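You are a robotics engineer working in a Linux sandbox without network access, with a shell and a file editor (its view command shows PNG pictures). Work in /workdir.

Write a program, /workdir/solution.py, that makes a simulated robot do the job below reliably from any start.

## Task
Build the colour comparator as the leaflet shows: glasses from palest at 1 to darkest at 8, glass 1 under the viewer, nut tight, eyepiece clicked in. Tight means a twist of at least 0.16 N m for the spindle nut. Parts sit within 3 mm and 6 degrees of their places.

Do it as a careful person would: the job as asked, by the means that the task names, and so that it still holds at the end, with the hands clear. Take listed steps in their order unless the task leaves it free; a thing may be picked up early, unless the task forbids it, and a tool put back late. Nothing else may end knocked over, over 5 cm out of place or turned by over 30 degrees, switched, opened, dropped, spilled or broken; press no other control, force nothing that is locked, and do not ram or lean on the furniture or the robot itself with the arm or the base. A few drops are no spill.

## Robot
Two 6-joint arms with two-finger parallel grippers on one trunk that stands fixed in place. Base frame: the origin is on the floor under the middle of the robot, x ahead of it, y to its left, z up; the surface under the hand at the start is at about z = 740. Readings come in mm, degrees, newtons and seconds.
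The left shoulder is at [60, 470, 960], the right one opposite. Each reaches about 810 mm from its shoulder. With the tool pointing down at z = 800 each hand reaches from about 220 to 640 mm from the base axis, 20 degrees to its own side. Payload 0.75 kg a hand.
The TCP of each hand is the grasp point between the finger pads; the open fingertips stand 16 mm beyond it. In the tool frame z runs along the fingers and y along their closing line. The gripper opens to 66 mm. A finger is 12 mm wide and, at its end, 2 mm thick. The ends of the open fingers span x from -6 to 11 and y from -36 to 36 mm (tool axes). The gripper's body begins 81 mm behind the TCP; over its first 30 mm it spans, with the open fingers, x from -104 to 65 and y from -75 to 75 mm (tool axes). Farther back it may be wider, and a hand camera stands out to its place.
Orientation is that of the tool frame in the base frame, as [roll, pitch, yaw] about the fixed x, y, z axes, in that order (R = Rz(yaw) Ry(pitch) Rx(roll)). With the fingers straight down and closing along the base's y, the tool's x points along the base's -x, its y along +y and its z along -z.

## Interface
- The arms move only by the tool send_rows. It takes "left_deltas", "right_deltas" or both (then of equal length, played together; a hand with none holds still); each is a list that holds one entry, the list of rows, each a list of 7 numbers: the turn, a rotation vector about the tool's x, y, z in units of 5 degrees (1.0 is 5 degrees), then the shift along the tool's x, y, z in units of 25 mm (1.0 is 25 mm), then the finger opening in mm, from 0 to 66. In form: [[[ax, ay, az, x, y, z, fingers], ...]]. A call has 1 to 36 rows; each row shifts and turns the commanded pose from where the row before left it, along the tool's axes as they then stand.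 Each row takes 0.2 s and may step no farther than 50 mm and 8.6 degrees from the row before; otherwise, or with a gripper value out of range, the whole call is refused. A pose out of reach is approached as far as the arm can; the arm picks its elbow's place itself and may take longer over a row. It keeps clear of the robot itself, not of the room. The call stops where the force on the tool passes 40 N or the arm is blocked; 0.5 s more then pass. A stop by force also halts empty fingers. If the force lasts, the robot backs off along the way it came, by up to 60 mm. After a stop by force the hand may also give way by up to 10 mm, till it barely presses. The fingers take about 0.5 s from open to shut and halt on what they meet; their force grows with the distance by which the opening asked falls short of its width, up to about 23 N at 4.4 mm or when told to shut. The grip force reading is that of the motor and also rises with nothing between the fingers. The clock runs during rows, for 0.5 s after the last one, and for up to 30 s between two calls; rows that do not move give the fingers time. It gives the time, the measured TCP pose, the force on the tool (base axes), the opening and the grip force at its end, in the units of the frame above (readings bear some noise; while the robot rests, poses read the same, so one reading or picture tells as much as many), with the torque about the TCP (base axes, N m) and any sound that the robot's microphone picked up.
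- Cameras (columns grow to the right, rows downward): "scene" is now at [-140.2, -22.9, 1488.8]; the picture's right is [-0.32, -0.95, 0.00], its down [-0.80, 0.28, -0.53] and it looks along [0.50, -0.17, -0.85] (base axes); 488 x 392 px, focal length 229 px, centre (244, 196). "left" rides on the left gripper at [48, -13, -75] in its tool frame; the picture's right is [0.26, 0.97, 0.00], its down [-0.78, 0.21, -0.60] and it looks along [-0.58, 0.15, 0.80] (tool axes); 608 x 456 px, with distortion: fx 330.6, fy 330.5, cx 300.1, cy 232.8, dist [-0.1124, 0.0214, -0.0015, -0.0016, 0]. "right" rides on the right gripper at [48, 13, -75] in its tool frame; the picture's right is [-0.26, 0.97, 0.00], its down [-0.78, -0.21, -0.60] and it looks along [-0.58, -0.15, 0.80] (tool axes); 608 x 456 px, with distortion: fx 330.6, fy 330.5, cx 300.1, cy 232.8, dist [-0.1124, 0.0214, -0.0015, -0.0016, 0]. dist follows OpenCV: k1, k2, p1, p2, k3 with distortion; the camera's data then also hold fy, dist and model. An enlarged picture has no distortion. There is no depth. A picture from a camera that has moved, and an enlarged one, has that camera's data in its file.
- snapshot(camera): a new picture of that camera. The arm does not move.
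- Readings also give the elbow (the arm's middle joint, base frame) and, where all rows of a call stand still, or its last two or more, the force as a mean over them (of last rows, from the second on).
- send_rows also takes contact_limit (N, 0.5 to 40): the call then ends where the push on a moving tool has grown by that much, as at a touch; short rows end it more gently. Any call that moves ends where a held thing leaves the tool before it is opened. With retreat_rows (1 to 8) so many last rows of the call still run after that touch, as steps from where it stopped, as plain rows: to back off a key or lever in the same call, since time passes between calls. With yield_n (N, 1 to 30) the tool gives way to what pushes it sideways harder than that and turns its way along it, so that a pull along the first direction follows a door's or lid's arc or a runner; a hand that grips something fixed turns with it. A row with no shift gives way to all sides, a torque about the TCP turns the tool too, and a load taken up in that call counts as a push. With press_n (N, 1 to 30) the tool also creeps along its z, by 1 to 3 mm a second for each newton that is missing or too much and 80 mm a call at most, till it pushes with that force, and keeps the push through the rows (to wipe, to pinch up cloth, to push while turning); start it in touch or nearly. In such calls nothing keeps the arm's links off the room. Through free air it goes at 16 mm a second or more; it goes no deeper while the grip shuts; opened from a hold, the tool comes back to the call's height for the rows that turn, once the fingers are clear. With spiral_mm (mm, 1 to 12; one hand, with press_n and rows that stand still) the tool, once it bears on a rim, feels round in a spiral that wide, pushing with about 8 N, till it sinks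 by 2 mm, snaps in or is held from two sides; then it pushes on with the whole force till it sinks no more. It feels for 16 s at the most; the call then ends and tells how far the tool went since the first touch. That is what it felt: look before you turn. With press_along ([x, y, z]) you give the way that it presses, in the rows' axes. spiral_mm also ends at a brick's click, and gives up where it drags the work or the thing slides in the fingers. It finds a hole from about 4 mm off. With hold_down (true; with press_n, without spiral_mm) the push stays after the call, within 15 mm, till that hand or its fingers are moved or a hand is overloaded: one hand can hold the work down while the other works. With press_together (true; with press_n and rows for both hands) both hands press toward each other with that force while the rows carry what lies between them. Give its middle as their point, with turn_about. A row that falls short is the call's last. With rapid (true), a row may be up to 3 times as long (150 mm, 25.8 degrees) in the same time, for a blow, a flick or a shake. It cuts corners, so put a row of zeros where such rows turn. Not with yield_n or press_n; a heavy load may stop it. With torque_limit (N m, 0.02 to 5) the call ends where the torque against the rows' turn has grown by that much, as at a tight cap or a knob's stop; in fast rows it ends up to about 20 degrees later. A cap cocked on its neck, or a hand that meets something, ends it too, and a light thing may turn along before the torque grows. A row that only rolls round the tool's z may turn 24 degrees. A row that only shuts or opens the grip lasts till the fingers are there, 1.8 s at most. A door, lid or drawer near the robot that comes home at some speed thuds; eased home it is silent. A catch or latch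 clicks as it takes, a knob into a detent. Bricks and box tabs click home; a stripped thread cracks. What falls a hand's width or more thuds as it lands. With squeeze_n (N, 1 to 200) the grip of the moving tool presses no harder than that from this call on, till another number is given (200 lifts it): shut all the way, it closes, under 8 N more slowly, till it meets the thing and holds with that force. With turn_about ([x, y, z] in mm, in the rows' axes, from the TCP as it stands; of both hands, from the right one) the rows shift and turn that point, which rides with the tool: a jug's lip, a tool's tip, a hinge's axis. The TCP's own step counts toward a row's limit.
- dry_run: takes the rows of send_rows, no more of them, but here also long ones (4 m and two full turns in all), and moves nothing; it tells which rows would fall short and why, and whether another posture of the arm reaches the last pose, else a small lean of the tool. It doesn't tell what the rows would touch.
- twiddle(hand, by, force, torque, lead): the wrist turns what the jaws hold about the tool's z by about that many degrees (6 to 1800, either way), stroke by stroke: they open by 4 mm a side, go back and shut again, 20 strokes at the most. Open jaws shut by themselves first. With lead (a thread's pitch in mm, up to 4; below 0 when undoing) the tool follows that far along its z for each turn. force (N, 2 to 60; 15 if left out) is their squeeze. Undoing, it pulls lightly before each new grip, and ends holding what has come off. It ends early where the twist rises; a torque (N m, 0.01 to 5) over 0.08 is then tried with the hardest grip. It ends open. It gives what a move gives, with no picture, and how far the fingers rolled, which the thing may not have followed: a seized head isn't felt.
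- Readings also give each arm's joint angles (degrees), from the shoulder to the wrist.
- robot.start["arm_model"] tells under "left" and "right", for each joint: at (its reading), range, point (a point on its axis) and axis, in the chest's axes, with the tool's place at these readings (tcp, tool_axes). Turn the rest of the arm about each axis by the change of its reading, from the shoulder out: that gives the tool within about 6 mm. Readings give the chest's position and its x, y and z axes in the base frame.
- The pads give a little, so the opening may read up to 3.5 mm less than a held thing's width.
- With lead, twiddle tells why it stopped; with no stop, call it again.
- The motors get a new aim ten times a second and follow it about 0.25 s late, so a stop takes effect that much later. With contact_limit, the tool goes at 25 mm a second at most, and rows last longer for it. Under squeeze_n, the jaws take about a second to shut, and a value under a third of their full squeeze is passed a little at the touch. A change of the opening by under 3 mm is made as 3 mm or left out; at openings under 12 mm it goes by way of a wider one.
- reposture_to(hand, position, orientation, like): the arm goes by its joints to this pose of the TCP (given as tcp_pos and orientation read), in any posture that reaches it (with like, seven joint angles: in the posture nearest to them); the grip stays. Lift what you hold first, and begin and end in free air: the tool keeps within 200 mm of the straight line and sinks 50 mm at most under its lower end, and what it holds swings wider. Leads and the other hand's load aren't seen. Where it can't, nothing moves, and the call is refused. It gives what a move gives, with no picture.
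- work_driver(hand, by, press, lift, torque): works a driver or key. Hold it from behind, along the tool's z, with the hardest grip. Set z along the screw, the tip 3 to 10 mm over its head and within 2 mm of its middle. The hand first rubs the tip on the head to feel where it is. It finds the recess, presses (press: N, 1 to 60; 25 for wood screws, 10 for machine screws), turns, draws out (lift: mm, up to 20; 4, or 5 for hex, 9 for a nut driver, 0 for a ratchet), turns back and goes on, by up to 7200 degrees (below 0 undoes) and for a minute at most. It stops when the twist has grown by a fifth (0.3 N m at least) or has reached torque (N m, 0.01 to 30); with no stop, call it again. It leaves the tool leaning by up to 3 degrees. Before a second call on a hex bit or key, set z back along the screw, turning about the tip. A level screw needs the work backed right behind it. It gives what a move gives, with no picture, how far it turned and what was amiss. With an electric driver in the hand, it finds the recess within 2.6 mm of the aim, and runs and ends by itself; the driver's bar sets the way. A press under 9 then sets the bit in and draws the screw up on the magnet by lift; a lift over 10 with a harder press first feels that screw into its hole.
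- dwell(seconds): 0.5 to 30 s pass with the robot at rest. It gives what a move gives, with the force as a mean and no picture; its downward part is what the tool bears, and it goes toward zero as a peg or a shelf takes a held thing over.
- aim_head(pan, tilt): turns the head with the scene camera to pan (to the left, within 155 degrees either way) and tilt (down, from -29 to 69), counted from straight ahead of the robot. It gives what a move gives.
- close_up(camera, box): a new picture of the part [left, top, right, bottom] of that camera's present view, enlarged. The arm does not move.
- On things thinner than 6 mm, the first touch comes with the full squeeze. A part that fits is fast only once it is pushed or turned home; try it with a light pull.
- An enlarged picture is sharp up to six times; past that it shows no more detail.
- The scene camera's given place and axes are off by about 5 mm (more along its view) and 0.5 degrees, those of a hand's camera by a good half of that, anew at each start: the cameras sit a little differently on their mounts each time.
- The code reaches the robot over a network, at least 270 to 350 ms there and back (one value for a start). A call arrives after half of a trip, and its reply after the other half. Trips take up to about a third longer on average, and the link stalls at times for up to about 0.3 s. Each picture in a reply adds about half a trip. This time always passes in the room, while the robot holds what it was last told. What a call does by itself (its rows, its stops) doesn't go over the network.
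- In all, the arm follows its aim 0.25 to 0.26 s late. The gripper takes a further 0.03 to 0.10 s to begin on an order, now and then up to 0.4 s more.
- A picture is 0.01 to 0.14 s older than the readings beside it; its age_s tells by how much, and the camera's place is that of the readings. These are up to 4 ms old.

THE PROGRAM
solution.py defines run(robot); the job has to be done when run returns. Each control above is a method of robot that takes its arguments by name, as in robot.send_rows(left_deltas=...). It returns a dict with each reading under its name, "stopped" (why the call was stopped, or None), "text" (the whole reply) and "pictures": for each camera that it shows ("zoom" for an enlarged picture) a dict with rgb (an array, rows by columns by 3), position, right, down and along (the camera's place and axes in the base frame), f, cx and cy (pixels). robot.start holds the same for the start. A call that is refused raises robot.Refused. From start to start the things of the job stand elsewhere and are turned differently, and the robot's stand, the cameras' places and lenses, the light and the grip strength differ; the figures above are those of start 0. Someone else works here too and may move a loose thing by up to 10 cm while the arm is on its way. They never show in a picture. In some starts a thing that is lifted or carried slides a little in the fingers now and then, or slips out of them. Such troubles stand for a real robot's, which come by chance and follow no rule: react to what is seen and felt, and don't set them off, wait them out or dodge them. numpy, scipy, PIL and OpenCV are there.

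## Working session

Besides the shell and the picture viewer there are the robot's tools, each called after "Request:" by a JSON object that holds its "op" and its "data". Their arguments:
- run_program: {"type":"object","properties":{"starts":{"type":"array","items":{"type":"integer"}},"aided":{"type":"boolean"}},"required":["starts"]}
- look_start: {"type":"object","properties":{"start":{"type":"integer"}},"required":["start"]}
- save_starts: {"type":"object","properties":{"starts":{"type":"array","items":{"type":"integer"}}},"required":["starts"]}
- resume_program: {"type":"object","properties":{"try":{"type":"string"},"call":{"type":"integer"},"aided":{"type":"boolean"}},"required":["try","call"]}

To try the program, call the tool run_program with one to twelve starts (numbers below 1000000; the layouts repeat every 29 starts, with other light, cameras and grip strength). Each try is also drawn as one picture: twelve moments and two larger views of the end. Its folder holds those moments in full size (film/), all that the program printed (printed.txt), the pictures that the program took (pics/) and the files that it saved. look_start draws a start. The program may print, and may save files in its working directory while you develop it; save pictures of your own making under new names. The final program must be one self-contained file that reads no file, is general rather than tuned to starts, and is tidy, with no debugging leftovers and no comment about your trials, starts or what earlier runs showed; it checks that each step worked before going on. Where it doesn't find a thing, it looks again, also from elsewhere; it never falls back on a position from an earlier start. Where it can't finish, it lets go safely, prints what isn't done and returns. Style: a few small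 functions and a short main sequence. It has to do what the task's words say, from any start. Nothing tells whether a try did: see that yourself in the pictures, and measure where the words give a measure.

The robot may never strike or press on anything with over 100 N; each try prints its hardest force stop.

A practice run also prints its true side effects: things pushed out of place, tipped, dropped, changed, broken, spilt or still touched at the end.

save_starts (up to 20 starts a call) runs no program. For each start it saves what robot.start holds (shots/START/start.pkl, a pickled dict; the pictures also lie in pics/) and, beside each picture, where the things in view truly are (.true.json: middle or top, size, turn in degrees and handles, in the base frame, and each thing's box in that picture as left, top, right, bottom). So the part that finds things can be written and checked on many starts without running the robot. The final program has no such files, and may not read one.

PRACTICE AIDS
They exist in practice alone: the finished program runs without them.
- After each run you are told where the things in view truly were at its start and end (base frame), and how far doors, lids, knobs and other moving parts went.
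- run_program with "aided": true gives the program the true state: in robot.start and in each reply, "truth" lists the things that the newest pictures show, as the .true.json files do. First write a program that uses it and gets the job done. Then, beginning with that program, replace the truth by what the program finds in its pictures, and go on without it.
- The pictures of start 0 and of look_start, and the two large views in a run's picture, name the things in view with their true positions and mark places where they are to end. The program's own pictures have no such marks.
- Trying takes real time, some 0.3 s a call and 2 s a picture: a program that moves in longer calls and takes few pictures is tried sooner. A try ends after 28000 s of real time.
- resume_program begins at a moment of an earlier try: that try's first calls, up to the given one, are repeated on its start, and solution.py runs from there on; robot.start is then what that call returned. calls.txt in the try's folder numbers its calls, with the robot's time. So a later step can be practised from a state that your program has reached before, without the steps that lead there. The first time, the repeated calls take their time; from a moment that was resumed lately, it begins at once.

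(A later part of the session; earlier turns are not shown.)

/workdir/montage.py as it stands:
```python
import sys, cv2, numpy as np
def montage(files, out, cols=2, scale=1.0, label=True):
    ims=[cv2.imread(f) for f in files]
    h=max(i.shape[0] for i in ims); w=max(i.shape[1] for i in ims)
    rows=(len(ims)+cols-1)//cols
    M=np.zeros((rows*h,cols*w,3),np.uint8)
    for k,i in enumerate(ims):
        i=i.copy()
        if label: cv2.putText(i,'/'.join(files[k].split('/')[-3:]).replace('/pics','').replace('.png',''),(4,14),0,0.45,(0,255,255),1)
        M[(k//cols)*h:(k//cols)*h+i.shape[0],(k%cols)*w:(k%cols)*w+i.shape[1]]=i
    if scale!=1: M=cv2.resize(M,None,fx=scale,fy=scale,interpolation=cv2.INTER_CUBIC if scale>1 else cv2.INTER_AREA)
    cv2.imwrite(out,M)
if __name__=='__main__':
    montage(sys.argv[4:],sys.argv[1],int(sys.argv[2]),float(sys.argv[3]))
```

```bash
cd /workdir && ls runs | tail -12 && ls runs/044_start28 runs/044_start28/film && grep -n "mount_viewer" -A70 runs/044_start28/printed.txt | cut -c1-170 | head -110
```

```text
043_start60
043_start67
044_start28
044_start29
044_start36
044_start40
044_start41
044_start44
044_start48
044_start50
044_start54
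044_start56
runs/044_start28:
calls.pkl
calls.txt
film
film.png
fit001.jpg
fit001.pkl
fit002.jpg
fit002.pkl
fit003.jpg
fit003.pkl
fit004.jpg
fit004.pkl
fit005.jpg
fit005.pkl
fit006.jpg
fit006.pkl
fit007.jpg
fit007.pkl
fit008.jpg
fit008.pkl
fit009.jpg
fit009.pkl
fit010.jpg
fit010.pkl
fit011.jpg
fit011.pkl
fit012.jpg
fit012.pkl
fit013.jpg
fit013.pkl
fit014.jpg
fit014.pkl
fit015.jpg
fit015.pkl
fit016.jpg
fit016.pkl
fit017.jpg
fit017.pkl
fit018.jpg
fit018.pkl
fit019.jpg
fit019.pkl
fit020.jpg
fit020.pkl
fit021.jpg
fit021.pkl
fit022.jpg
fit022.pkl
fit023.jpg
fit023.pkl
fit024.jpg
fit024.pkl
fit025.jpg
fit025.pkl
fit026.jpg
fit026.pkl
fit027.jpg
fit027.pkl
fit028.jpg
fit028.pkl
fit029.jpg
fit029.pkl
fit030.jpg
fit030.pkl
fit031.jpg
fit031.pkl
fit032.jpg
fit032.pkl
fit033.jpg
fit033.pkl
fit034.jpg
fit034.pkl
fit035.jpg
fit035.pkl
fit036.jpg
fit036.pkl
fit037.jpg
fit037.pkl
fit038.jpg
fit038.pkl
fit039.jpg
fit039.pkl
fit040.jpg
fit040.pkl
fit041.jpg
fit041.pkl
fit042.jpg
fit042.pkl
fit043.jpg
fit043.pkl
fit044.jpg
fit044.pkl
fit045.jpg
fit045.pkl
fit046.jpg
fit046.pkl
fit047.jpg
fit047.pkl
fit048.jpg
fit048.pkl
fit049.jpg
fit049.pkl
fit050.jpg
fit050.pkl
fit051.jpg
fit051.pkl
fit052.jpg
fit052.pkl
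fit053.jpg
fit053.pkl
fit054.jpg
fit054.pkl
fit055.jpg
fit055.pkl
fit056.jpg
fit056.pkl
fit057.jpg
fit057.pkl
fit058.jpg
fit058.pkl
fit059.jpg
fit059.pkl
fit060.jpg
fit060.pkl
fit061.jpg
fit061.pkl
fit062.jpg
fit062.pkl
fit063.jpg
fit063.pkl
fit064.jpg
fit064.pkl
fit065.jpg
fit065.pkl
fit066.jpg
fit066.pkl
fit067.jpg
fit067.pkl
fit068.jpg
fit068.pkl
fit069.jpg
fit069.pkl
fit070.jpg
fit070.pkl
fit071.jpg
fit071.pkl
fit072.jpg
fit072.pkl
fit073.jpg
fit073.pkl
fit074.jpg
fit074.pkl
fit075.jpg
fit075.pkl
fit076.jpg
fit076.pkl
fit077.jpg
fit077.pkl
fit078.jpg
fit078.pkl
fit079.jpg
fit079.pkl
fit080.jpg
fit080.pkl
fit081.jpg
fit081.pkl
fit082.jpg
fit082.pkl
fit083.jpg
fit083.pkl
fit084.jpg
fit084.pkl
fit085.jpg
fit085.pkl
fit086.jpg
fit086.pkl
fit087.jpg
fit087.pkl
fit088.jpg
fit088.pkl
fit089.jpg
fit089.pkl
fit090.jpg
fit090.pkl
fit091.jpg
fit091.pkl
fit092.jpg
fit092.pkl
fit093.jpg
fit093.pkl
fit094.jpg
fit094.pkl
fit095.jpg
fit095.pkl
fit096.jpg
fit096.pkl
fit097.jpg
fit097.pkl
fit098.jpg
fit098.pkl
fit099.jpg
fit099.pkl
fit100.jpg
fit100.pkl
fit101.jpg
fit101.pkl
fit102.jpg
fit102.pkl
fit103.jpg
fit103.pkl
fit104.jpg
fit104.pkl
fit105.jpg
fit105.pkl
fit106.jpg
fit106.pkl
fit107.jpg
fit107.pkl
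fit108.jpg
fit108.pkl
fit109.jpg
fit109.pkl
fit110.jpg
fit110.pkl
fit111.jpg
fit111.pkl
fit112.jpg
fit112.pkl
fit113.jpg
fit113.pkl
fit114.jpg
fit114.pkl
fit115.jpg
fit115.pkl
fit116.jpg
fit116.pkl
fit117.jpg
fit117.pkl
fit118.jpg
fit118.pkl
fit119.jpg
fit119.pkl
fit120.jpg
fit120.pkl
fit121.jpg
fit121.pkl
fit122.jpg
fit122.pkl
fit123.jpg
fit123.pkl
fit124.jpg
fit124.pkl
fit125.jpg
fit125.pkl
fit126.jpg
fit126.pkl
fit127.jpg
fit127.pkl
fit128.jpg
fit128.pkl
fit129.jpg
fit129.pkl
fit130.jpg
fit130.pkl
fit131.jpg
fit131.pkl
fit132.jpg
fit132.pkl
fit133.jpg
fit133.pkl
fit134.jpg
fit134.pkl
fit135.jpg
fit135.pkl
fit136.jpg
fit136.pkl
fit137.jpg
fit137.pkl
fit138.jpg
fit138.pkl
fit139.jpg
fit139.pkl
fit140.jpg
fit140.pkl
fit141.jpg
fit141.pkl
fit142.jpg
fit142.pkl
fit143.jpg
fit143.pkl
fit144.jpg
fit144.pkl
fit145.jpg
fit145.pkl
fit146.jpg
fit146.pkl
fit147.jpg
fit147.pkl
fit148.jpg
fit148.pkl
fit149.jpg
fit149.pkl
fit150.jpg
fit150.pkl
fit151.jpg
fit151.pkl
fit152.jpg
fit152.pkl
fit153.jpg
fit153.pkl
fit154.jpg
fit154.pkl
fit155.jpg
fit155.pkl
fit156.jpg
fit156.pkl
fit157.jpg
fit157.pkl
fit158.jpg
fit158.pkl
fit159.jpg
fit159.pkl
fit160.jpg
fit160.pkl
fit161.jpg
fit161.pkl
fit162.jpg
fit162.pkl
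fit163.jpg
fit163.pkl
fit164.jpg
fit164.pkl
fit165.jpg
fit165.pkl
fit166.jpg
fit166.pkl
fit167.jpg
fit167.pkl
fit168.jpg
fit168.pkl
fit169.jpg
fit169.pkl
fit170.jpg
fit170.pkl
fit171.jpg
fit171.pkl
fit172.jpg
fit172.pkl
fit173.jpg
fit173.pkl
fit174.jpg
fit174.pkl
fit175.jpg
fit175.pkl
fit176.jpg
fit176.pkl
fit177.jpg
fit177.pkl
fit178.jpg
fit178.pkl
fit179.jpg
fit179.pkl
fit180.jpg
fit180.pkl
fit181.jpg
fit181.pkl
fit182.jpg
fit182.pkl
fit183.jpg
fit183.pkl
fit184.jpg
fit184.pkl
fit185.jpg
fit185.pkl
fit186.jpg
fit186.pkl
fit187.jpg
fit187.pkl
fit188.jpg
fit188.pkl
fit189.jpg
fit189.pkl
fit190.jpg
fit190.pkl
fit191.jpg
fit191.pkl
fit192.jpg
fit192.pkl
fit193.jpg
fit193.pkl
fit194.jpg
fit194.pkl
fit195.jpg
fit195.pkl
fit196.jpg
fit196.pkl
fit197.jpg
fit197.pkl
fit198.jpg
fit198.pkl
fit199.jpg
fit199.pkl
fit200.jpg
fit200.pkl
fit201.jpg
fit201.pkl
fit202.jpg
fit202.pkl
fit203.jpg
fit203.pkl
fit204.jpg
fit204.pkl
fit205.jpg
fit205.pkl
fit206.jpg
fit206.pkl
fit207.jpg
fit207.pkl
fit208.jpg
fit208.pkl
fit209.jpg
fit209.pkl
fit210.jpg
fit210.pkl
fit211.jpg
fit211.pkl
fit212.jpg
fit212.pkl
fit213.jpg
fit213.pkl
fit214.jpg
fit214.pkl
fit215.jpg
fit215.pkl
out.txt
pics
printed.txt
solution.py
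state_click.pkl
state_get_bearings.pkl
state_mount_black.pkl
state_mount_brown.pkl
state_mount_cell.pkl
state_mount_cover.pkl
state_mount_cream.pkl
state_mount_eyepiece.pkl
state_mount_filter.pkl
state_mount_gold.pkl
state_mount_nut.pkl
state_mount_orange.pkl
state_mount_red.pkl
state_mount_shield.pkl
state_mount_viewer.pkl
state_mount_wheel.pkl
state_mount_white.pkl
state_mount_yellow.pkl
state_place_base.pkl
state_tighten.pkl
state_turn_wheel.pkl

runs/044_start28/film:
00_0s.png
01_119s.png
02_267s.png
03_524s.png
04_663s.png
05_881s.png
06_1192s.png
07_1346s.png
08_1509s.png
09_1687s.png
10_1873s.png
11_2085s.png
```

```bash
cd /workdir && wc -l runs/044_start28/out.txt runs/044_start28/printed.txt; grep -n "STEP mount_viewer" -A170 runs/044_start28/out.txt | cut -c1-150 | grep -v "lower [0-9][0-9] " | sed -n 1,150p
```

```text
 1256 runs/044_start28/out.txt
   20 runs/044_start28/printed.txt
 1276 total
954:STEP mount_viewer clock 1335.9 call 765 real 1766 cpu 96
955-  glance [('eyepiece', 0.033)]
956-  route viewer right (0, 0) cost 0.1 + 6.6 (array([ 336., -350.,  740.]), 0)
957-  fit113 viewer   share 0.87 n 145 inn [-0.7 -0.9 -0.1 -0.1  0.3  0.1] sd [5.5 4.4 2.  0.5 0.6 3. ] 0.1s
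958-     lower 33.0 [ 0.1  -0.85  0.35  0.38 -0.46  0.01] [3.2 2.3 5.5]
959-     lower 23.0 [ 0.25  0.14  0.71  0.34 -0.38 -0.11] [ 3.1 -0.3  4.4]
960-     lower 8 [-0.47  0.3   0.26  0.1   0.11 -0.15] [-1.4 -1.8  3.9]
961-     lower 3 [-1.86 -0.22  0.05 -0.1   0.5  -0.16] [-2.7 -1.2  5.2]
962-     lower 0.3 [ 0.56 -0.13  1.01 -0.14 -0.3  -0.37] [0.6 0.4 5.3]
963-  fit114 viewer   share 0.81 n 146 inn [ 0.   1.5 -0.8  0.   0.2 -0.1] sd [0.7 1.1 1.  1.3 0.9 1.5] 0.3s
965-     lower 5 [0.79 0.34 0.81 0.27 0.01 0.08] [4.2 0.1 4.2]
966-     lower 1.5 [-0.09  0.31 -0.3   0.19  0.32  0.07] [1.8 0.3 3.2]
967-     lower 0 [ 0.72  0.79  1.19  0.33  0.06 -0.23] [2.5 1.2 3.2]
968-  route viewer right (-24, 180) cost 0.6 + 1.7 None
969-  fit115 viewer   share 0.91 n 170 inn [ 2.   1.5 -0.1  0.1 -0.1 -0.1] sd [4.5 4.3 1.3 0.5 0.5 3. ] 0.1s
970-     lower 33.0 [-0.45  0.65  0.87  0.3   0.28  0.47] [-0.4  0.4  4.4]
971-     lower 23.0 [0.45 0.32 0.91 0.26 0.24 0.45] [-0.9  1.4  4.9]
972-     lower 8 [ 0.32  0.17  0.28  0.55  0.39 -0.08] [0.6 1.6 4.2]
973-     lower 3 [ 0.19 -0.2  -0.79  0.49  0.44 -0.03] [-0.3  1.5  4.6]
974-     lower 0.3 [-0.29 -0.82 -0.97  0.43  0.51 -0.27] [ 0.  -0.3  4.6]
975-  fit116 base     share 0.95 n 148 inn [ 0.7  0.5  0.8  0.2 -0.1  0.1] sd [4.6 4.6 2.4 0.5 0.4 3. ] 0.5s
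976-  fit117 viewer   share 0.87 n 148 inn [ 1.5  0.5  0.5  0.1 -0.4  0.3] sd [1.2 0.5 1.  0.8 1.5 1.4] 0.6s
977-  fit118 base     share 0.98 n 42 inn [-0.  -0.5 -0.1 -0.1 -0.  -0. ] sd [1.7 1.7 2.4 0.4 0.4 0.3] 0.4s
979-     lower 8 [-0.27  1.78  0.82  0.49 -0.34  0.05] [19.6 24.2 -1.6]
980-     lower 5 [ 0.44  0.25 -1.19  0.03 -0.39 -0.07] [5.8 6.1 3.4]
981-     lower 2.5 [ 0.14 -0.17 -1.59 -0.16 -0.31 -0.05] [-13.6 -16.2  -2.9]
982-     lower 3 [ 0.73  0.73 -0.19 -0.26 -0.22 -0.09] [-16.5 -21.   -1.6]
983-     lower 0.5 [-0.09  0.34  1.32 -0.57  0.04 -0.1 ] [-17.6 -19.4  -1.7]
984-     lower -1.5 [-0.    0.55  3.32 -0.67  0.14 -0.23] [-13.7 -14.2   3.2]
985-     lower 0.5 [-0.88  1.09  1.88 -1.01 -0.3  -0.52] [-16.7 -16.6   1.6]
986-     lower -1.5 [-0.88  1.28  3.77 -1.   -0.4  -0.72] [-12.   -9.7   6.8]
987-     lower -1.5 [-1.26  2.19  3.17 -1.99 -1.41 -0.84] [-13.  -13.1   3.8]
988-     lower -1.5 [-1.13  2.1   2.29 -2.52 -2.38 -0.97] [-2.   1.6  5.9]
989-  fit119 base     share 0.97 n 116 inn [-0.1  0.   0.2  0.  -0.1 -0. ] sd [4.2 4.3 1.5 0.4 0.4 3. ] 0.4s
990-  fit120 viewer   share 0.88 n 170 inn [ 1.   0.9  0.4  0.5 -6.2 -1.5] sd [1.5 1.5 3.  2.5 2.5 3. ] 0.6s
991-  seat viewer [1.1  0.8  0.44] tilt 6.2 yaw -1.5
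992-  fit121 base     share 0.92 n 109 inn [ 0.4  0.5 -0.4  0.2  0.1  0. ] sd [5.  5.  4.2 0.5 0.5 3. ] 0.4s
993-  fit122 viewer   share 0.83 n 247 inn [ 0.6  0.8  0.4 -0.1 -5.7 -1.1] sd [1.5 1.5 3.  2.5 2.5 3. ] 0.6s
994-  seat viewer [0.68 0.68 0.35] tilt 5.7 yaw -1.1
995-  fit123 base     share 0.93 n 134 inn [-0.3  0.7 -0.4  0.6  0.1  0.1] sd [4.5 4.3 2.  0.4 0.4 3. ] 0.4s
996-  fit124 viewer   share 0.83 n 248 inn [ 0.3  1.1  0.4 -0.2 -6.3 -1.6] sd [1.5 1.5 3.  2.5 2.5 3. ] 0.7s
997-  seat viewer [0.44 1.04 0.38] tilt 6.3 yaw -1.5
998-  fit125 base     share 0.82 n 166 inn [ 0.7 -0.6 -0.5 -0.  -0.9 -0.4] sd [4.4 4.4 1.7 0.4 0.4 3. ] 0.4s
999-  fit126 viewer   share 0.84 n 248 inn [ 1.7  0.6  0.8 -0.1 -4.9 -1. ] sd [1.5 1.5 3.  2.5 2.5 3. ] 0.6s
1000-  seat viewer [1.77 0.48 0.77] tilt 4.9 yaw -0.9
1001-   truth viewer [518.0, -27.0, 849.0] yaw 4.0 tilt 6 [830.0, 868.0]
1002-CHECKPOINT mount_viewer call 829
1003-STEP mount_eyepiece clock 1467.2 call 829 real 1966 cpu 116
1004-  glance []
1005-  route eyepiece right (48, 0) cost 1.4 + 8.3 (array([ 330., -210.,  740.]), 0)
1006-  fit127 eyepiece share 0.48 n 154 inn [-1.3  0.8 -1.7  0.1 -0.   1.1] sd [5.  5.  1.5 1.  1.  3. ] 0.1s
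1007-  fit128 eyepiece share 0.73 n 145 inn [-0.7 -0.8 -0.4 -0.4  0.1  1.1] sd [5.  5.  1.5 1.  1.  3. ] 0.1s
1008-  fit129 eyepiece share 0.72 n 145 inn [-0.7 -0.8 -0.5 -0.4  0.1  1.1] sd [4.2 4.2 1.9 0.8 0.9 3.1] 0.1s
1011-     lower 8 [-1.82 -2.21 -1.35 -1.05  0.46  0.03] [-6.8 -8.5  4.7]
1012-     lower 3 [-0.71 -0.46 -1.17 -0.46 -0.08  0.13] [-5.5 -8.5  4.6]
1013-     lower 0.3 [-0.7  -0.07 -0.88 -0.36 -0.11  0.23] [ -6.8 -10.1   5.3]
1014-DROP eyepiece [ 300.79 -206.19  850.23]
1015-   [842] HEARD thud
1016-TROUBLE test drop of eyepiece
1017-       eyepiece 0.54 0.48 0.64 [ 294.52 -209.76  740.  ] 0 0
1018-       eyepiece 0.45 0.44 0.64 [ 290.36 -207.89  740.  ] 0 0
1019-       eyepiece 0.68 0.49 0.63 [ 290.58 -235.88  753.84] 88 69
1020-       eyepiece 0.60 0.31 0.63 [ 306.34 -197.06  753.84] 88 -113
1021-       eyepiece 0.57 0.32 0.63 [ 298.52 -238.34  753.84] 88 75
1022-       eyepiece 0.48 0.24 0.63 [ 310.55 -198.72  753.84] 88 -113
1023-       eyepiece 0.49 0.38 0.64 [ 297.67 -212.46  781.  ] 180 -180
1024-       eyepiece 0.43 0.28 0.64 [ 294.5  -209.81  781.01] 180 180
1025-   find eyepiece 740 0.59
1026-  route eyepiece right (-48, 0) cost 2.5 + 7.5 (array([ 296., -245.,  740.]), 0)
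1027-  fit130 eyepiece share 0.59 n 128 inn [ 1.9  4.4 -1.8  0.7 -0.3 -3.3] sd [5.  5.  1.5 1.  1.  3. ] 0.1s
1028-  fit131 eyepiece share 0.69 n 108 inn [-0.4  0.3  0.1  0.5 -0.2  1.4] sd [5.  5.  1.5 1.  1.  3. ] 0.1s
1029-  fit132 eyepiece share 0.69 n 108 inn [-0.4  0.3  0.1  0.5 -0.2  1.4] sd [4.2 4.3 1.5 0.9 0.9 3.1] 0.1s
1032-     lower 8 [-0.   -0.79  0.81 -0.63  0.52 -0.1 ] [ -8.7 -10.8   4.4]
1033-     lower 3 [ 0.11  0.72  0.91 -0.14  0.42 -0.31] [-2.3 -3.8  3.9]
1034-     lower 0.3 [ 0.41  0.91 -0.19  0.13  0.27 -0.26] [-0.8 -0.2  4.6]
1035-  fit133 eyepiece share 0.73 n 81 inn [ 1.2  0.3 -2.4  0.5 -0.4  0.1] sd [1.1 1.  1.1 1.3 1.4 1.1] 0.1s
1036-  fit134 eyepiece share 0.78 n 80 inn [ 0.6 -0.9 -2.3 -1.8  0.5 -0.9] sd [4.1 3.5 4.  5.4 6.3 2.1] 0.2s
1038-     lower 5 [-0.25  0.62  0.4  -0.13  0.25 -0.3 ] [-9.6 -9.1  4.3]
1039-     lower 1.5 [-0.26 -0.58 -0.22 -0.32  0.47 -0.  ] [-8.4 -6.9  5.4]
1040-     lower 0 [ 0.64  0.51 -0.42 -0.07  0.16 -0.01] [-1.5 -2.8  4.9]
1041-  route eyepiece right (24, 0) cost 0.9 + 0.6 None
1042-  fit135 eyepiece share 0.52 n 150 inn [1.3 1.5 0.8 1.  0.2 0. ] sd [5.  5.  1.5 1.  1.  3. ] 0.1s
1043-  fit136 eyepiece share 0.75 n 120 inn [ 1.7  1.2 -0.3  0.4  0.3 -0. ] sd [5.  5.  1.5 1.  1.  3. ] 0.1s
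1044-  fit137 eyepiece share 0.76 n 120 inn [ 1.7  1.2 -0.4  0.4  0.3 -0. ] sd [4.7 4.4 1.9 0.9 0.9 3.1] 0.1s
1047-     lower 8 [ 1.2  -0.25  0.99  0.26 -0.57 -0.15] [3.2 2.2 4.9]
1048-     lower 3 [ 1.36  0.14  1.47  0.29 -0.66 -0.2 ] [2.6 1.2 5.2]
1049-     lower 0.3 [-0.51 -1.03  0.07  0.06 -0.07 -0.23] [-2.3 -1.1  3.2]
1050-  fit138 eyepiece share 0.88 n 94 inn [ 1.6  0.5 -0.4 -0.3  0.5 -0.1] sd [1.  1.  1.  1.2 1.2 1.4] 0.3s
1051-  fit139 viewer   share 0.40 n 127 inn [-2.3  0.9 -0.  -0.1 -0.   1.6] sd [4.5 4.5 3.7 0.6 0.6 3. ] 0.2s
1052-TROUBLE the viewer is not where it was
1053-  fit140 eyepiece share 0.86 n 93 inn [ 1.  -1.5 -1.1 -0.3 -0.1 -0.1] sd [0.7 1.2 1.  1.4 0.9 1.4] 0.2s
1055-     lower 5 [-0.04 -1.01  1.34 -0.23  0.09  0.16] [-0.1  1.1  3.2]
1056-     lower 1.5 [ 0.23  0.41  0.08  0.33  0.18 -0.03] [1.3 1.7 3.9]
1057-     lower 0 [ 0.03 -0.39  0.08  0.26  0.3  -0.19] [-10.9  -4.6   5.5]
1058-       eyepiece 0.73 0.73 0.49 [ 506.32 -140.01  739.99] 0 0
1059-       eyepiece 0.74 0.73 0.49 [ 506.34 -140.01  739.99] 0 0
1060-       eyepiece 0.55 0.55 0.49 [ 490.74 -135.46  753.84] 88 -14
1061-       eyepiece 0.39 0.50 0.49 [ 535.08 -148.02  753.85] 88 163
1062-       eyepiece 0.44 0.50 0.49 [ 499.04 -138.09  753.84] 88 -13
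1063-       eyepiece 0.48 0.46 0.49 [ 535.81 -148.47  753.85] 88 161
1064-       eyepiece 0.41 0.60 0.49 [ 511.29 -140.95  781.  ] 180 -180
1065-       eyepiece 0.46 0.54 0.49 [ 507.3  -140.36  781.  ] 180 180
1066-   find eyepiece 740 0.69
1067-  route eyepiece right (-24, 0) cost 0.6 + 1.5 None
1068-  fit141 eyepiece share 0.66 n 115 inn [-0.7  0.5  1.5 -1.4  0.7 -0. ] sd [5.  5.  1.5 1.  1.  3. ] 0.1s
1069-  fit142 eyepiece share 0.96 n 67 inn [-0.8 -0.7  0.4 -0.1  0.1  0. ] sd [5.  5.  1.5 1.  1.  3. ] 0.1s
1070-  fit143 eyepiece share 0.96 n 67 inn [-0.8 -0.7  0.4 -0.1  0.1 -0. ] sd [4.8 4.4 3.3 0.9 1.  3.1] 0.1s
1073-     lower 8 [-0.62 -0.06 -0.74 -0.7   0.34  0.23] [-16.1  -8.    3.5]
1074-     lower 3 [ 0.4   0.53  0.45 -0.56  0.1   0.2 ] [-11.9  -5.3   3.2]
1075-     lower 0.3 [ 0.51  0.34 -1.05 -0.79  0.29  0.21] [-17.1  -9.6   3.3]
1076-  fit144 eyepiece share 0.92 n 38 inn [ 1.1  0.3  0.3 -0.2 -0.1  0.2] sd [1.3 0.6 1.  0.9 1.5 1.4] 0.2s
1077-  fit145 viewer   share 0.71 n 72 inn [ 0.9  0.9 -0.6 -0.2 -0.  -0.2] sd [4.3 4.4 2.1 0.5 0.5 3. ] 0.2s
1079-     lower 8 [ 0.24  0.47  5.65  0.93 -0.95  0.13] [-0.1  0.7  3.4]
1080-     lower 5 [-0.11 -0.29 -1.3  -0.08  0.02  0.11] [-15.9 -18.4  -2.8]
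1081-     lower 2.5 [ 0.2   0.1   0.7   0.04 -0.05  0.15] [-2.4 -2.6  2.6]
1082-     lower 0.5 [ 0.42  0.79 -0.7   0.04 -0.06  0.14] [-2.9 -3.9  2.6]
1083-     lower 3 [ 0.42  0.88  2.    0.04 -0.06  0.14] [3.1 4.2 6.4]
1084-     lower 0.5 [ 0.32  0.86  4.08 -0.13 -0.2  -0.25] [-3.2 -4.1  5.6]
1085-     lower -1.5 [ 0.23  0.86  5.88 -0.13 -0.2  -0.25] [-6.8 -5.8  8. ]
1086-     lower -1.5 [-0.9   1.16  2.38 -1.11  0.27 -0.5 ] [-16.7 -18.7   5.4]
1087-  fit146 viewer   share 0.92 n 95 inn [ 0.1  1.7  0.4  0.1  0.  -0.6] sd [4.2 4.3 1.4 0.5 0.5 3. ] 0.2s
1088-  fit147 eyepiece share 0.94 n 51 inn [ 0.6 -0.5  0.8 -1.  -0.5  0. ] sd [1.5 1.5 3.  2.5 2.5 3. ] 0.4s
1089-  seat eyepiece [ 0.59 -0.56  0.79] tilt 1.1 yaw -110.0
1090-   truth eyepiece [513.0, -27.0, 872.0] yaw -120.0 tilt 0 [851.0, 892.0]
1091-CHECKPOINT mount_eyepiece call 942
1092-STEP click clock 1657.5 call 942 real 2217 cpu 131
1093-  fit148 viewer   share 1.00 n 67 inn [-1.  -0.9  0.4  0.2  0.1 -0. ] sd [4.3 4.3 1.7 0.5 0.5 3. ] 0.2s
1095-     lower 9 [ 0.89 -1.1   3.63  0.52 -0.8  -0.56] [0.2 0.6 2.9]
1096-     lower 4 [-0.31 -0.58  0.49  0.28 -0.21 -0.08] [-3.  -2.1  3.6]
1097-     lower 1 [ 0.22  0.1   0.98  0.35 -0.28 -0.09] [0.5 0.  4.3]
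1098-     lower -1 [ 0.95  0.89  2.98  0.56 -0.49  0.01] [-0.5 -0.5  5.2]
1099-  press 8 [-1.2 -1.1 13.6] [1.51 1.35 0.86] thudthud
1100-   [953] HEARD snap
1101-  press 15 [-8.1 -8.4 22.9] [1.14 3.22 0.54] thudthudsnap
1102-  fit149 viewer   share 0.99 n 67 inn [-0.4  1.   0.4  0.1  0.1 -1.2] sd [4.2 4.2 1.2 0.5 0.5 3. ] 0.1s
1103-  fit150 eyepiece share 0.84 n 89 inn [ 0.5  0.3 -0.8 -0.2  0.1  0. ] sd [1.5 1.5 3.  2.5 2.5 3. ] 0.5s
1104-  seat eyepiece [ 0.53  0.25 -0.75] tilt 0.3 yaw -110.0
1105-   truth eyepiece [512.0, -26.0, 871.0] yaw -118.0 tilt 0 [850.0, 891.0]
1106-CHECKPOINT click call 957
1107-STEP square clock 1682.2 call 957 real 2249 cpu 133
1108-  fit151 base     share 0.73 n 198 inn [ 0.2 -5.3  1.1  0.2  0.   0.5] sd [4.6 4.4 1.9 0.4 0.4 3. ] 0.5s
1109-  fit152 viewer   share 0.90 n 143 inn [-0.2  5.2 -1.   0.2 -0.1 -0.6] sd [1.5 1.5 3.  2.5 2.5 3. ] 0.7s
1110-  seat viewer [ 0.32  5.21 -1.04] tilt 0.2 yaw -3.3
1111-  fit153 base     share 0.64 n 109 inn [-0.1 -0.8 -0.1  0.2  0.   0.2] sd [5.1 5.  4.2 0.5 0.5 3. ] 0.5s
1112-  fit154 viewer   share 0.88 n 164 inn [ 0.   6.2 -1.  -0.3  0.5 -0.3] sd [1.5 1.5 3.  2.5 2.5 3. ] 0.7s
1113-  seat viewer [ 0.71  6.13 -1.  ] tilt 0.6 yaw -3.0
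1114-  fit155 base     share 0.83 n 135 inn [-0.5  5.  -0.   0.5  0.1 -0.1] sd [4.5 4.3 2.  0.4 0.4 3. ] 0.5s
1115-  fit156 viewer   share 0.93 n 168 inn [-0.4  2.7 -0.7 -0.3  0.8  0.1] sd [1.5 1.5 3.  2.5 2.5 3. ] 0.7s
1116-  seat viewer [-0.06  2.76 -0.67] tilt 0.8 yaw -2.6
1117-  fit157 base     share 1.00 n 59 inn [ 0.7 -1.   0.4 -0.  -0.  -0.2] sd [4.3 4.4 2.4 0.5 0.4 3. ] 0.4s
```

View /workdir/runs/044_start28/film.png

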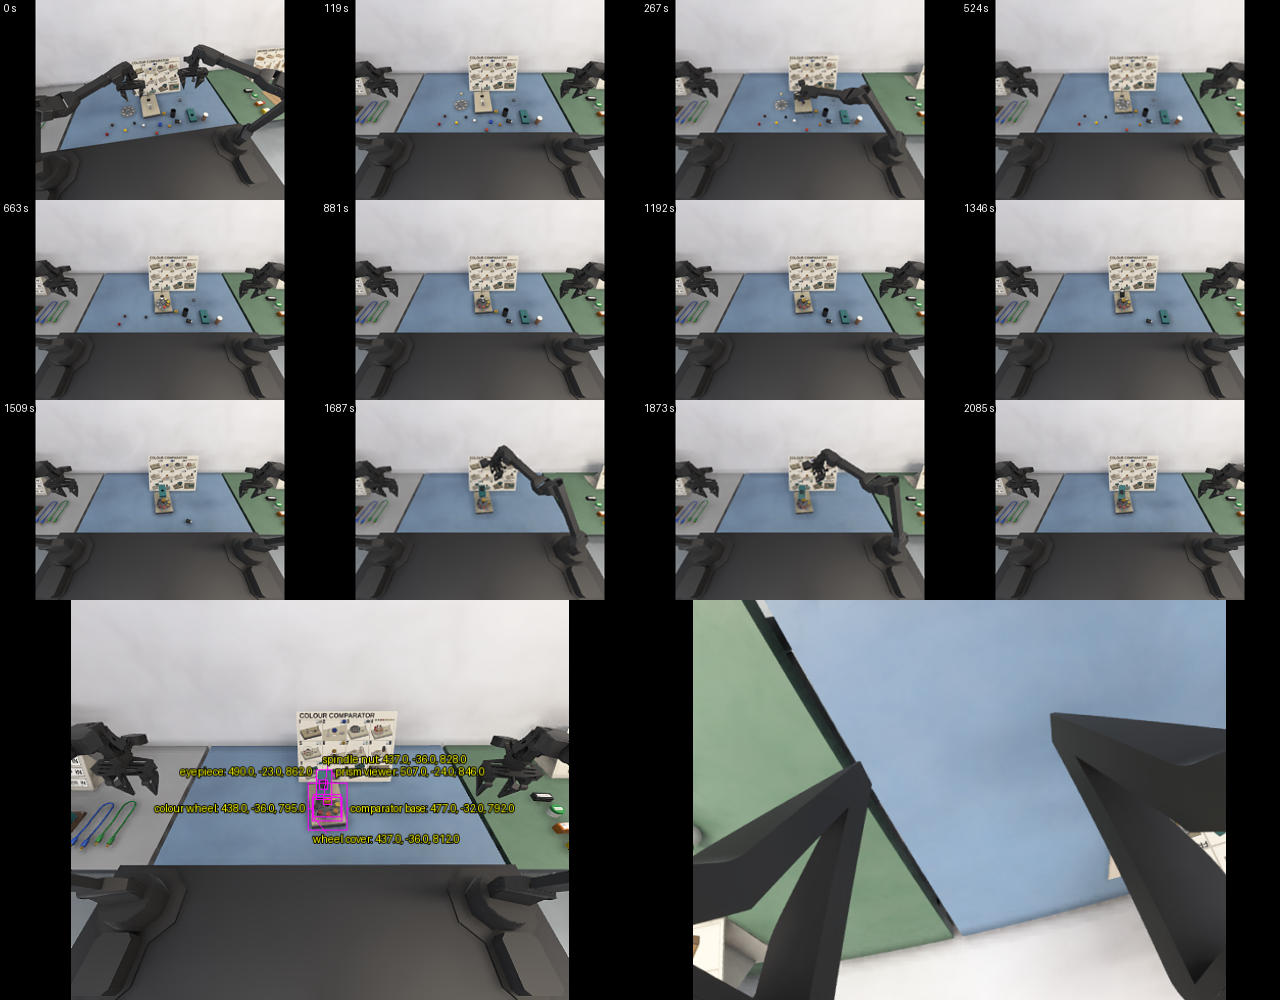

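```bash
cd /workdir && sed -n 1117,1175p runs/044_start28/out.txt | cut -c1-150; python montage.py tmp/m.png 3 0.7 runs/044_start28/fit120.jpg runs/044_start28/fit122.jpg runs/044_start28/fit151.jpg runs/044_start28/fit152.jpg runs/044_start28/fit155.jpg runs/044_start28/fit157.jpg runs/044_start28/fit158.jpg runs/044_start28/fit160.jpg runs/044_start28/fit162.jpg
```

```text
  fit157 base     share 1.00 n 59 inn [ 0.7 -1.   0.4 -0.  -0.  -0.2] sd [4.3 4.4 2.4 0.5 0.4 3. ] 0.4s
     lower 33.0 [-1.    0.85  2.34  1.44 -1.05  0.33] [14.3 18.4  0.5]
     lower 23.0 [-0.8   0.41 -0.42  0.68 -0.64  0.57] [-6.7 -6.3  1.4]
     lower 8 [-0.3   0.05  0.51  0.07 -0.31 -0.2 ] [ -9.  -10.    2.1]
     lower 3 [ 0.31 -0.19 -1.38 -0.39 -0.27 -0.12] [-6.5 -8.   2.4]
     lower 0.3 [ 0.52  0.21 -0.17 -0.22 -0.25 -0.15] [-11.3 -13.5   1.6]
TROUBLE the fingers have not shut on the viewer
  fit158 base     share 0.77 n 121 inn [-0.6 -0.8  0.5  0.3  0.1  0. ] sd [4.4 4.4 1.7 0.4 0.4 3. ] 0.4s
  fit159 viewer   share 0.20 n 169 inn [ 0.9  0.6 -0.4  0.  -0.1 -0.5] sd [1.5 1.5 3.  2.5 2.5 3. ] 0.7s
  fit160 base     share 0.86 n 104 inn [ 1.   1.8 -1.2 -0.   0.   0.1] sd [4.7 4.7 3.1 0.5 0.5 3. ] 0.4s
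  fit161 viewer   share 0.32 n 187 inn [ 0.4  0.1 -3.4 -0.4 -1.8  7.3] sd [1.5 1.5 3.  2.5 2.5 3. ] 0.6s
  fit162 base     share 0.94 n 133 inn [-1.   0.3  0.2  0.5  0.1  0.1] sd [4.5 4.3 2.  0.4 0.5 3. ] 0.4s
  fit163 viewer   share 0.44 n 176 inn [-0.9  2.6  3.3 -4.6 -0.   3.2] sd [1.5 1.5 3.  2.5 2.5 3. ] 0.6s
  fit164 base     share 0.69 n 168 inn [ 1.9 -2.4  0.1 -0.1 -0.7 -0.4] sd [4.4 4.4 1.8 0.4 0.4 3. ] 0.5s
  fit165 viewer   share 0.48 n 173 inn [-0.2  3.2  6.2 -3.3  1.2  3.6] sd [1.5 1.5 3.  2.5 2.5 3. ] 0.7s
TROUBLE the viewer does not sit right
  fit166 base     share 0.97 n 112 inn [-1.1  2.1  0.4 -0.   0.1  0.3] sd [4.5 4.6 2.6 0.5 0.5 3. ] 0.4s
  fit167 viewer   share 0.16 n 193 inn [-1.7  1.  -1.6  0.  -1.4  0.4] sd [1.5 1.5 3.  2.5 2.5 3. ] 0.6s
  fit168 base     share 0.91 n 100 inn [ 0.2  0.6 -0.6  0.   0.  -0. ] sd [5.1 5.  4.1 0.5 0.5 3. ] 0.5s
  fit169 viewer   share 0.32 n 161 inn [-0.6  1.4 -0.1  1.1 -1.4  7.1] sd [1.5 1.5 3.  2.5 2.5 3. ] 0.7s
  fit170 base     share 0.94 n 133 inn [-0.6  0.9 -0.   0.7  0.1  0.2] sd [4.5 4.3 2.  0.4 0.5 3. ] 0.4s
  fit171 viewer   share 0.17 n 167 inn [ 0.5 -0.8 -0.1 -0.1  0.1 -0.9] sd [1.5 1.5 3.  2.5 2.5 3. ] 0.6s
  fit172 base     share 0.84 n 167 inn [ 2.3 -1.3 -0.4 -0.1 -1.  -0.5] sd [4.4 4.4 1.9 0.4 0.4 3. ] 0.5s
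  fit173 viewer   share 0.52 n 169 inn [ 0.3  2.5  6.2 -4.5  2.5  4.2] sd [1.5 1.5 3.  2.5 2.5 3. ] 0.7s
  seat viewer [1.28 1.38 6.21] tilt 5.2 yaw 4.3
TROUBLE the viewer does not sit right
  fit174          share 0.92 n 66 inn [ 1.6  1.1 -1.1  0.2  0.2 -0.1] sd [3.5 3.5 3.5 0.4 0.4 0.4] 0.0s
  fit175 base     share 0.71 n 275 inn [ 1.3  2.8  5.  -0.1 -0.8  1.8] sd [10.4 11.4  7.8  2.1  2.2  4.3] 1.1s
  fit176 base     share 0.87 n 244 inn [ 1.5  2.  -1.3  0.1 -0.1 -0. ] sd [1.  0.8 1.  0.3 0.3 0.3] 0.3s
  fit177 base     share 0.69 n 254 inn [-0.9 -3.  -2.  -0.4  0.1 -0.4] sd [2.  3.7 3.6 0.9 0.5 0.4] 0.3s
  fit178 base     share 0.82 n 215 inn [ 1.2  0.6 -0.7 -0.1 -0.  -0.2] sd [1.7 1.1 1.5 0.3 0.4 0.3] 0.4s
  fit179 base     share 1.00 n 104 inn [ 6.9  1.5 -1.   0.  -0.8 -0.3] sd [2.2 2.6 2.7 0.5 0.4 0.3] 0.3s
  fit180          share 0.98 n 66 inn [ 0.   1.2 -1.9 -0.2  0.   0.1] sd [3.5 3.5 3.5 0.4 0.4 0.4] 0.0s
  fit181 base     share 0.79 n 238 inn [ -3.5 -10.8   8.7   0.4  -2.1  -3.5] sd [9.3 7.3 8.6 2.1 2.3 3.8] 1.0s
  fit182 base     share 0.82 n 258 inn [ 1.  -0.5 -0.4  0.2 -0.3  0.4] sd [0.8 1.  0.9 0.3 0.3 0.3] 0.3s
  fit183 base     share 0.70 n 202 inn [-7.1 -3.8 -2.7 -0.   0.7 -1. ] sd [4.1 1.7 3.2 0.4 0.8 0.5] 0.3s
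  fit184 base     share 0.81 n 294 inn [ 0.6  2.9 -3.7  0.1  0.3  0.4] sd [1.2 2.  1.9 0.4 0.3 0.4] 0.4s
  fit185 base     share 0.59 n 159 inn [ 0.1 -0.5  0.6 -0.  -0.   0.1] sd [1.6 1.3 1.8 0.3 0.4 0.3] 0.4s
  fit186 base     share 0.66 n 227 inn [ 0.2 -6.1 -1.6  0.1  0.3  0.1] sd [5.8 5.6 1.9 0.4 0.4 3.1] 0.4s
  fit187 viewer   share 0.16 n 168 inn [-2.8  2.2 -1.3 -2.7  0.6  5.2] sd [1.5 1.5 3.  2.5 2.5 3. ] 0.7s
  fit188 base     share 0.56 n 105 inn [ 1.1  2.8 -0.  -0.  -0.1  1.9] sd [5.4 5.4 3.3 0.5 0.5 3. ] 0.4s
  fit189 viewer   share 0.38 n 167 inn [-1.3  1.4  1.3  1.2 -2.1  3.2] sd [1.5 1.5 3.  2.5 2.5 3. ] 0.6s
  fit190 base     share 0.71 n 139 inn [ 0.3  2.  -0.1 -0.1 -0.  -1.9] sd [4.8 4.6 2.  0.4 0.4 3. ] 0.4s
  fit191 viewer   share 0.52 n 166 inn [ 0.   1.5  0.4 -0.   1.3  0. ] sd [1.5 1.5 3.  2.5 2.5 3. ] 0.6s
  seat viewer [1.46 2.89 6.58] tilt 5.9 yaw 4.3
  fit192 base     share 0.85 n 171 inn [-1.9  0.2 -0.2  0.1 -0.6 -0.5] sd [4.5 4.6 1.9 0.4 0.4 3. ] 0.4s
  fit193 viewer   share 0.52 n 165 inn [ 0.6  0.1  0.1  0.1 -0.4 -0.4] sd [1.5 1.5 3.  2.5 2.5 3. ] 0.6s
TROUBLE the viewer does not sit right
  fit194 base     share 0.73 n 122 inn [-1.6  0.1  0.3  0.3  0.1  0.5] sd [4.5 4.5 2.1 0.4 0.4 3. ] 0.4s
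  fit195 viewer   share 0.51 n 174 inn [ 1.2 -1.5  2.5  1.9  0.5 -4.5] sd [1.5 1.5 3.  2.5 2.5 3. ] 0.6s
  fit196 base     share 0.91 n 117 inn [ 1.6  1.   1.2  0.  -0.2 -0.3] sd [4.8 4.8 3.2 0.5 0.5 3. ] 0.4s
  fit197 viewer   share 0.29 n 191 inn [ 0.  -0.9 -2.4 -0.9 -1.7  6. ] sd [1.5 1.5 3.  2.5 2.5 3. ] 0.6s
  fit198 base     share 0.66 n 142 inn [ 0.3 -0.8  0.2  0.1  0.   0.3] sd [4.5 4.4 1.9 0.4 0.4 3. ] 0.4s
  fit199 viewer   share 0.52 n 164 inn [ 1.4 -0.2 -1.1 -0.6  0.6  1.5] sd [1.5 1.5 3.  2.5 2.5 3. ] 0.6s
  fit200 base     share 0.84 n 174 inn [ 0.2  0.3 -1.8  0.2 -0.6 -0.6] sd [4.4 4.5 1.7 0.4 0.4 3. ] 0.4s
  fit201 viewer   share 0.52 n 163 inn [ 1.  -1.2 -0.2 -0.4 -0.7 -0.7] sd [1.5 1.5 3.  2.5 2.5 3. ] 0.6s
TROUBLE the viewer does not sit right
       viewer 0.55 0.39 0.23 [620.94 -19.23 740.  ] 0 177
       viewer 0.55 0.39 0.23 [620.94 -19.23 740.  ] 0 -3
```

View /workdir/tmp/m.png

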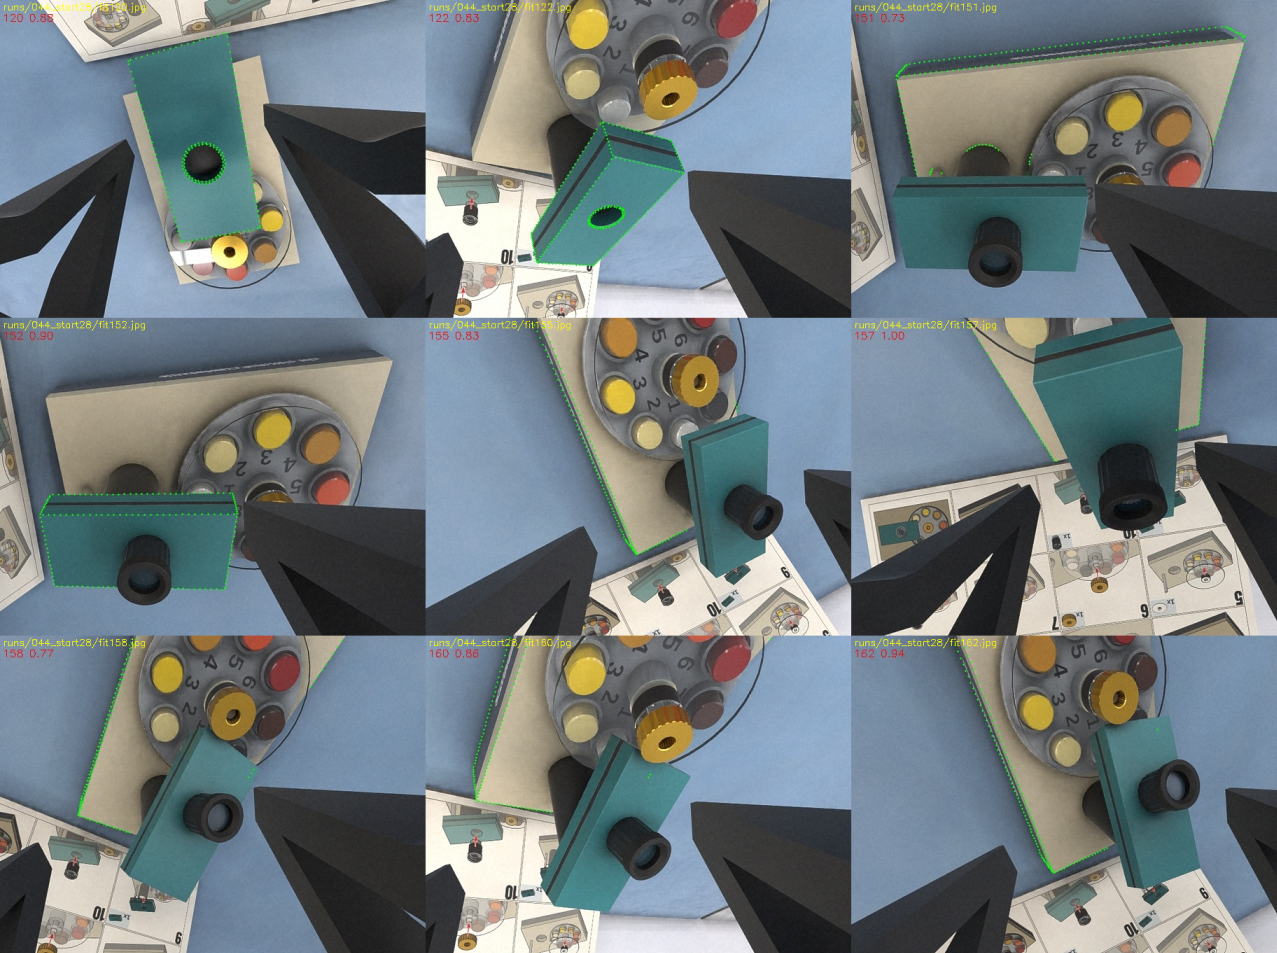

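```bash
cd /workdir && cat calls2.py | head -40; python calls2.py 044_start28 964 985 2>&1 | cut -c1-200 | head -40
```

```text
"""calls2.py run first last: the hand's readings call by call"""
import sys; sys.path.insert(0,'/workdir')
from vis import *
C=pickle.load(open(f'runs/{sys.argv[1]}/calls.pkl','rb'))
for d in C:
    if int(sys.argv[2])<=d['n']<=int(sys.argv[3]):
        r=d['reply']; a=d['args']
        if d['name']!='send_rows': print(d['n'],d['name'],a.get('camera')); continue
        side='right' if 'right_deltas' in a else 'left'; T=readpose(r,side); rows=a[side+'_deltas'][0]
        print(d['n'],side[0],'%2d'%len(rows),'open %.0f'%rows[-1][6],T[:3,3].round(1),np.array(r[side+'_joint angles'])[[0,1,3,4,5,6]].round(1),'w',r[side+'_width'],'F',r[side+'_contact_force'],'Mz',r[side+'_moment'][2],(r['stopped'] or '')[:60],r.get('heard') or '',{k:v for k,v in a.items() if 'deltas' not in k} or '')
964 r  8 open 63 [486.2 -28.9 903.5] [ 51.7  45.1  53.5 -19.6  64.6  50.1] w 62.6 F [-8.7, -11.8, -0.2] Mz 0.0   
965 close_up right
966 r  2 open 63 [484.6 -27.  901. ] [ 51.9  43.7  57.1 -20.3  60.6  51.8] w 62.6 F [14.3, 18.4, 0.5] Mz -0.11   
967 r  2 open 63 [484.8 -27.4 888.2] [ 51.9  44.9  57.2 -20.5  60.2  51.8] w 62.6 F [-6.7, -6.3, 1.4] Mz -0.12   
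968 r  1 open 63 [485.3 -27.7 874.1] [ 51.9  46.4  56.9 -20.9  60.   52.8] w 62.6 F [-9.0, -10.0, 2.1] Mz -0.12   
969 r  1 open 63 [485.9 -27.9 867.2] [ 51.9  47.2  56.9 -21.3  59.6  52.9] w 62.6 F [-6.5, -8.0, 2.4] Mz -0.08   
970 r  1 open 63 [486.1 -27.5 865.7] [ 51.9  47.4  56.8 -21.2  59.4  53. ] w 62.6 F [-11.3, -13.5, 1.6] Mz 0.0   
971 r  1 open 0 [485.3 -25.6 866.3] [ 52.1  47.5  56.4 -21.1  59.7  53. ] w 39.6 F [-9.4, -12.5, 0.6] Mz 0.09   
972 r  2 open 0 [485.  -25.9 866.2] [ 52.1  47.5  56.3 -21.1  59.9  53. ] w 39.6 F [-2.1, -1.5, -0.3] Mz 0.08   
973 r  1 open 52 [484.8 -26.  866.4] [ 52.1  47.5  56.3 -21.1  60.   53. ] w 51.8 F [-3.8, -5.3, -1.6] Mz 0.09   
974 r  5 open 52 [482.7 -28.7 892.7] [ 52.1  45.9  54.  -20.2  64.6  51.3] w 51.8 F [-2.2, -2.8, -7.2] Mz 0.12   
975 r  2 open 66 [483.2 -28.2 907.1] [ 52.2  45.7  51.8 -20.3  67.   50.8] w 65.9 F [-1.9, -3.1, -7.1] Mz 0.1   
976 r 17 open 66 [ 333.6 -522.4  997.4] [-11.  -14.4 117.6   0.3  75.8 -12. ] w 65.9 F [4.7, -0.2, -3.0] Mz -0.02   
977 r 16 open 66 [457.3 -90.5 984.9] [44.2 33.7 55.2 -1.6 81.5 -0.5] w 65.9 F [-15.2, -15.4, -5.8] Mz -0.05   
978 close_up right
979 r 11 open 66 [ 410.3 -126.9  941.7] [ 44.8   9.6 108.7  -1.9  25.7   1.2] w 65.9 F [10.0, 9.7, -0.4] Mz -0.02   
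980 close_up right
981 r 11 open 66 [ 442.3 -117.7  971.2] [35.4 18.9 86.4 23.9 54.4 14.4] w 65.9 F [-12.0, -7.7, -2.6] Mz -0.06   
982 close_up right
983 r 17 open 66 [426.8 -95.  973.3] [ 53.5  19.4  85.9 -26.4  54.2 -15. ] w 65.9 F [7.9, 9.0, -1.1] Mz 0.0   
984 close_up right
985 r 16 open 66 [ 333.2 -524.7  995.9] [-11.2 -13.9 117.4  -0.3  76.2 -12.1] w 65.9 F [-8.2, 2.2, -5.8] Mz -0.01   
```

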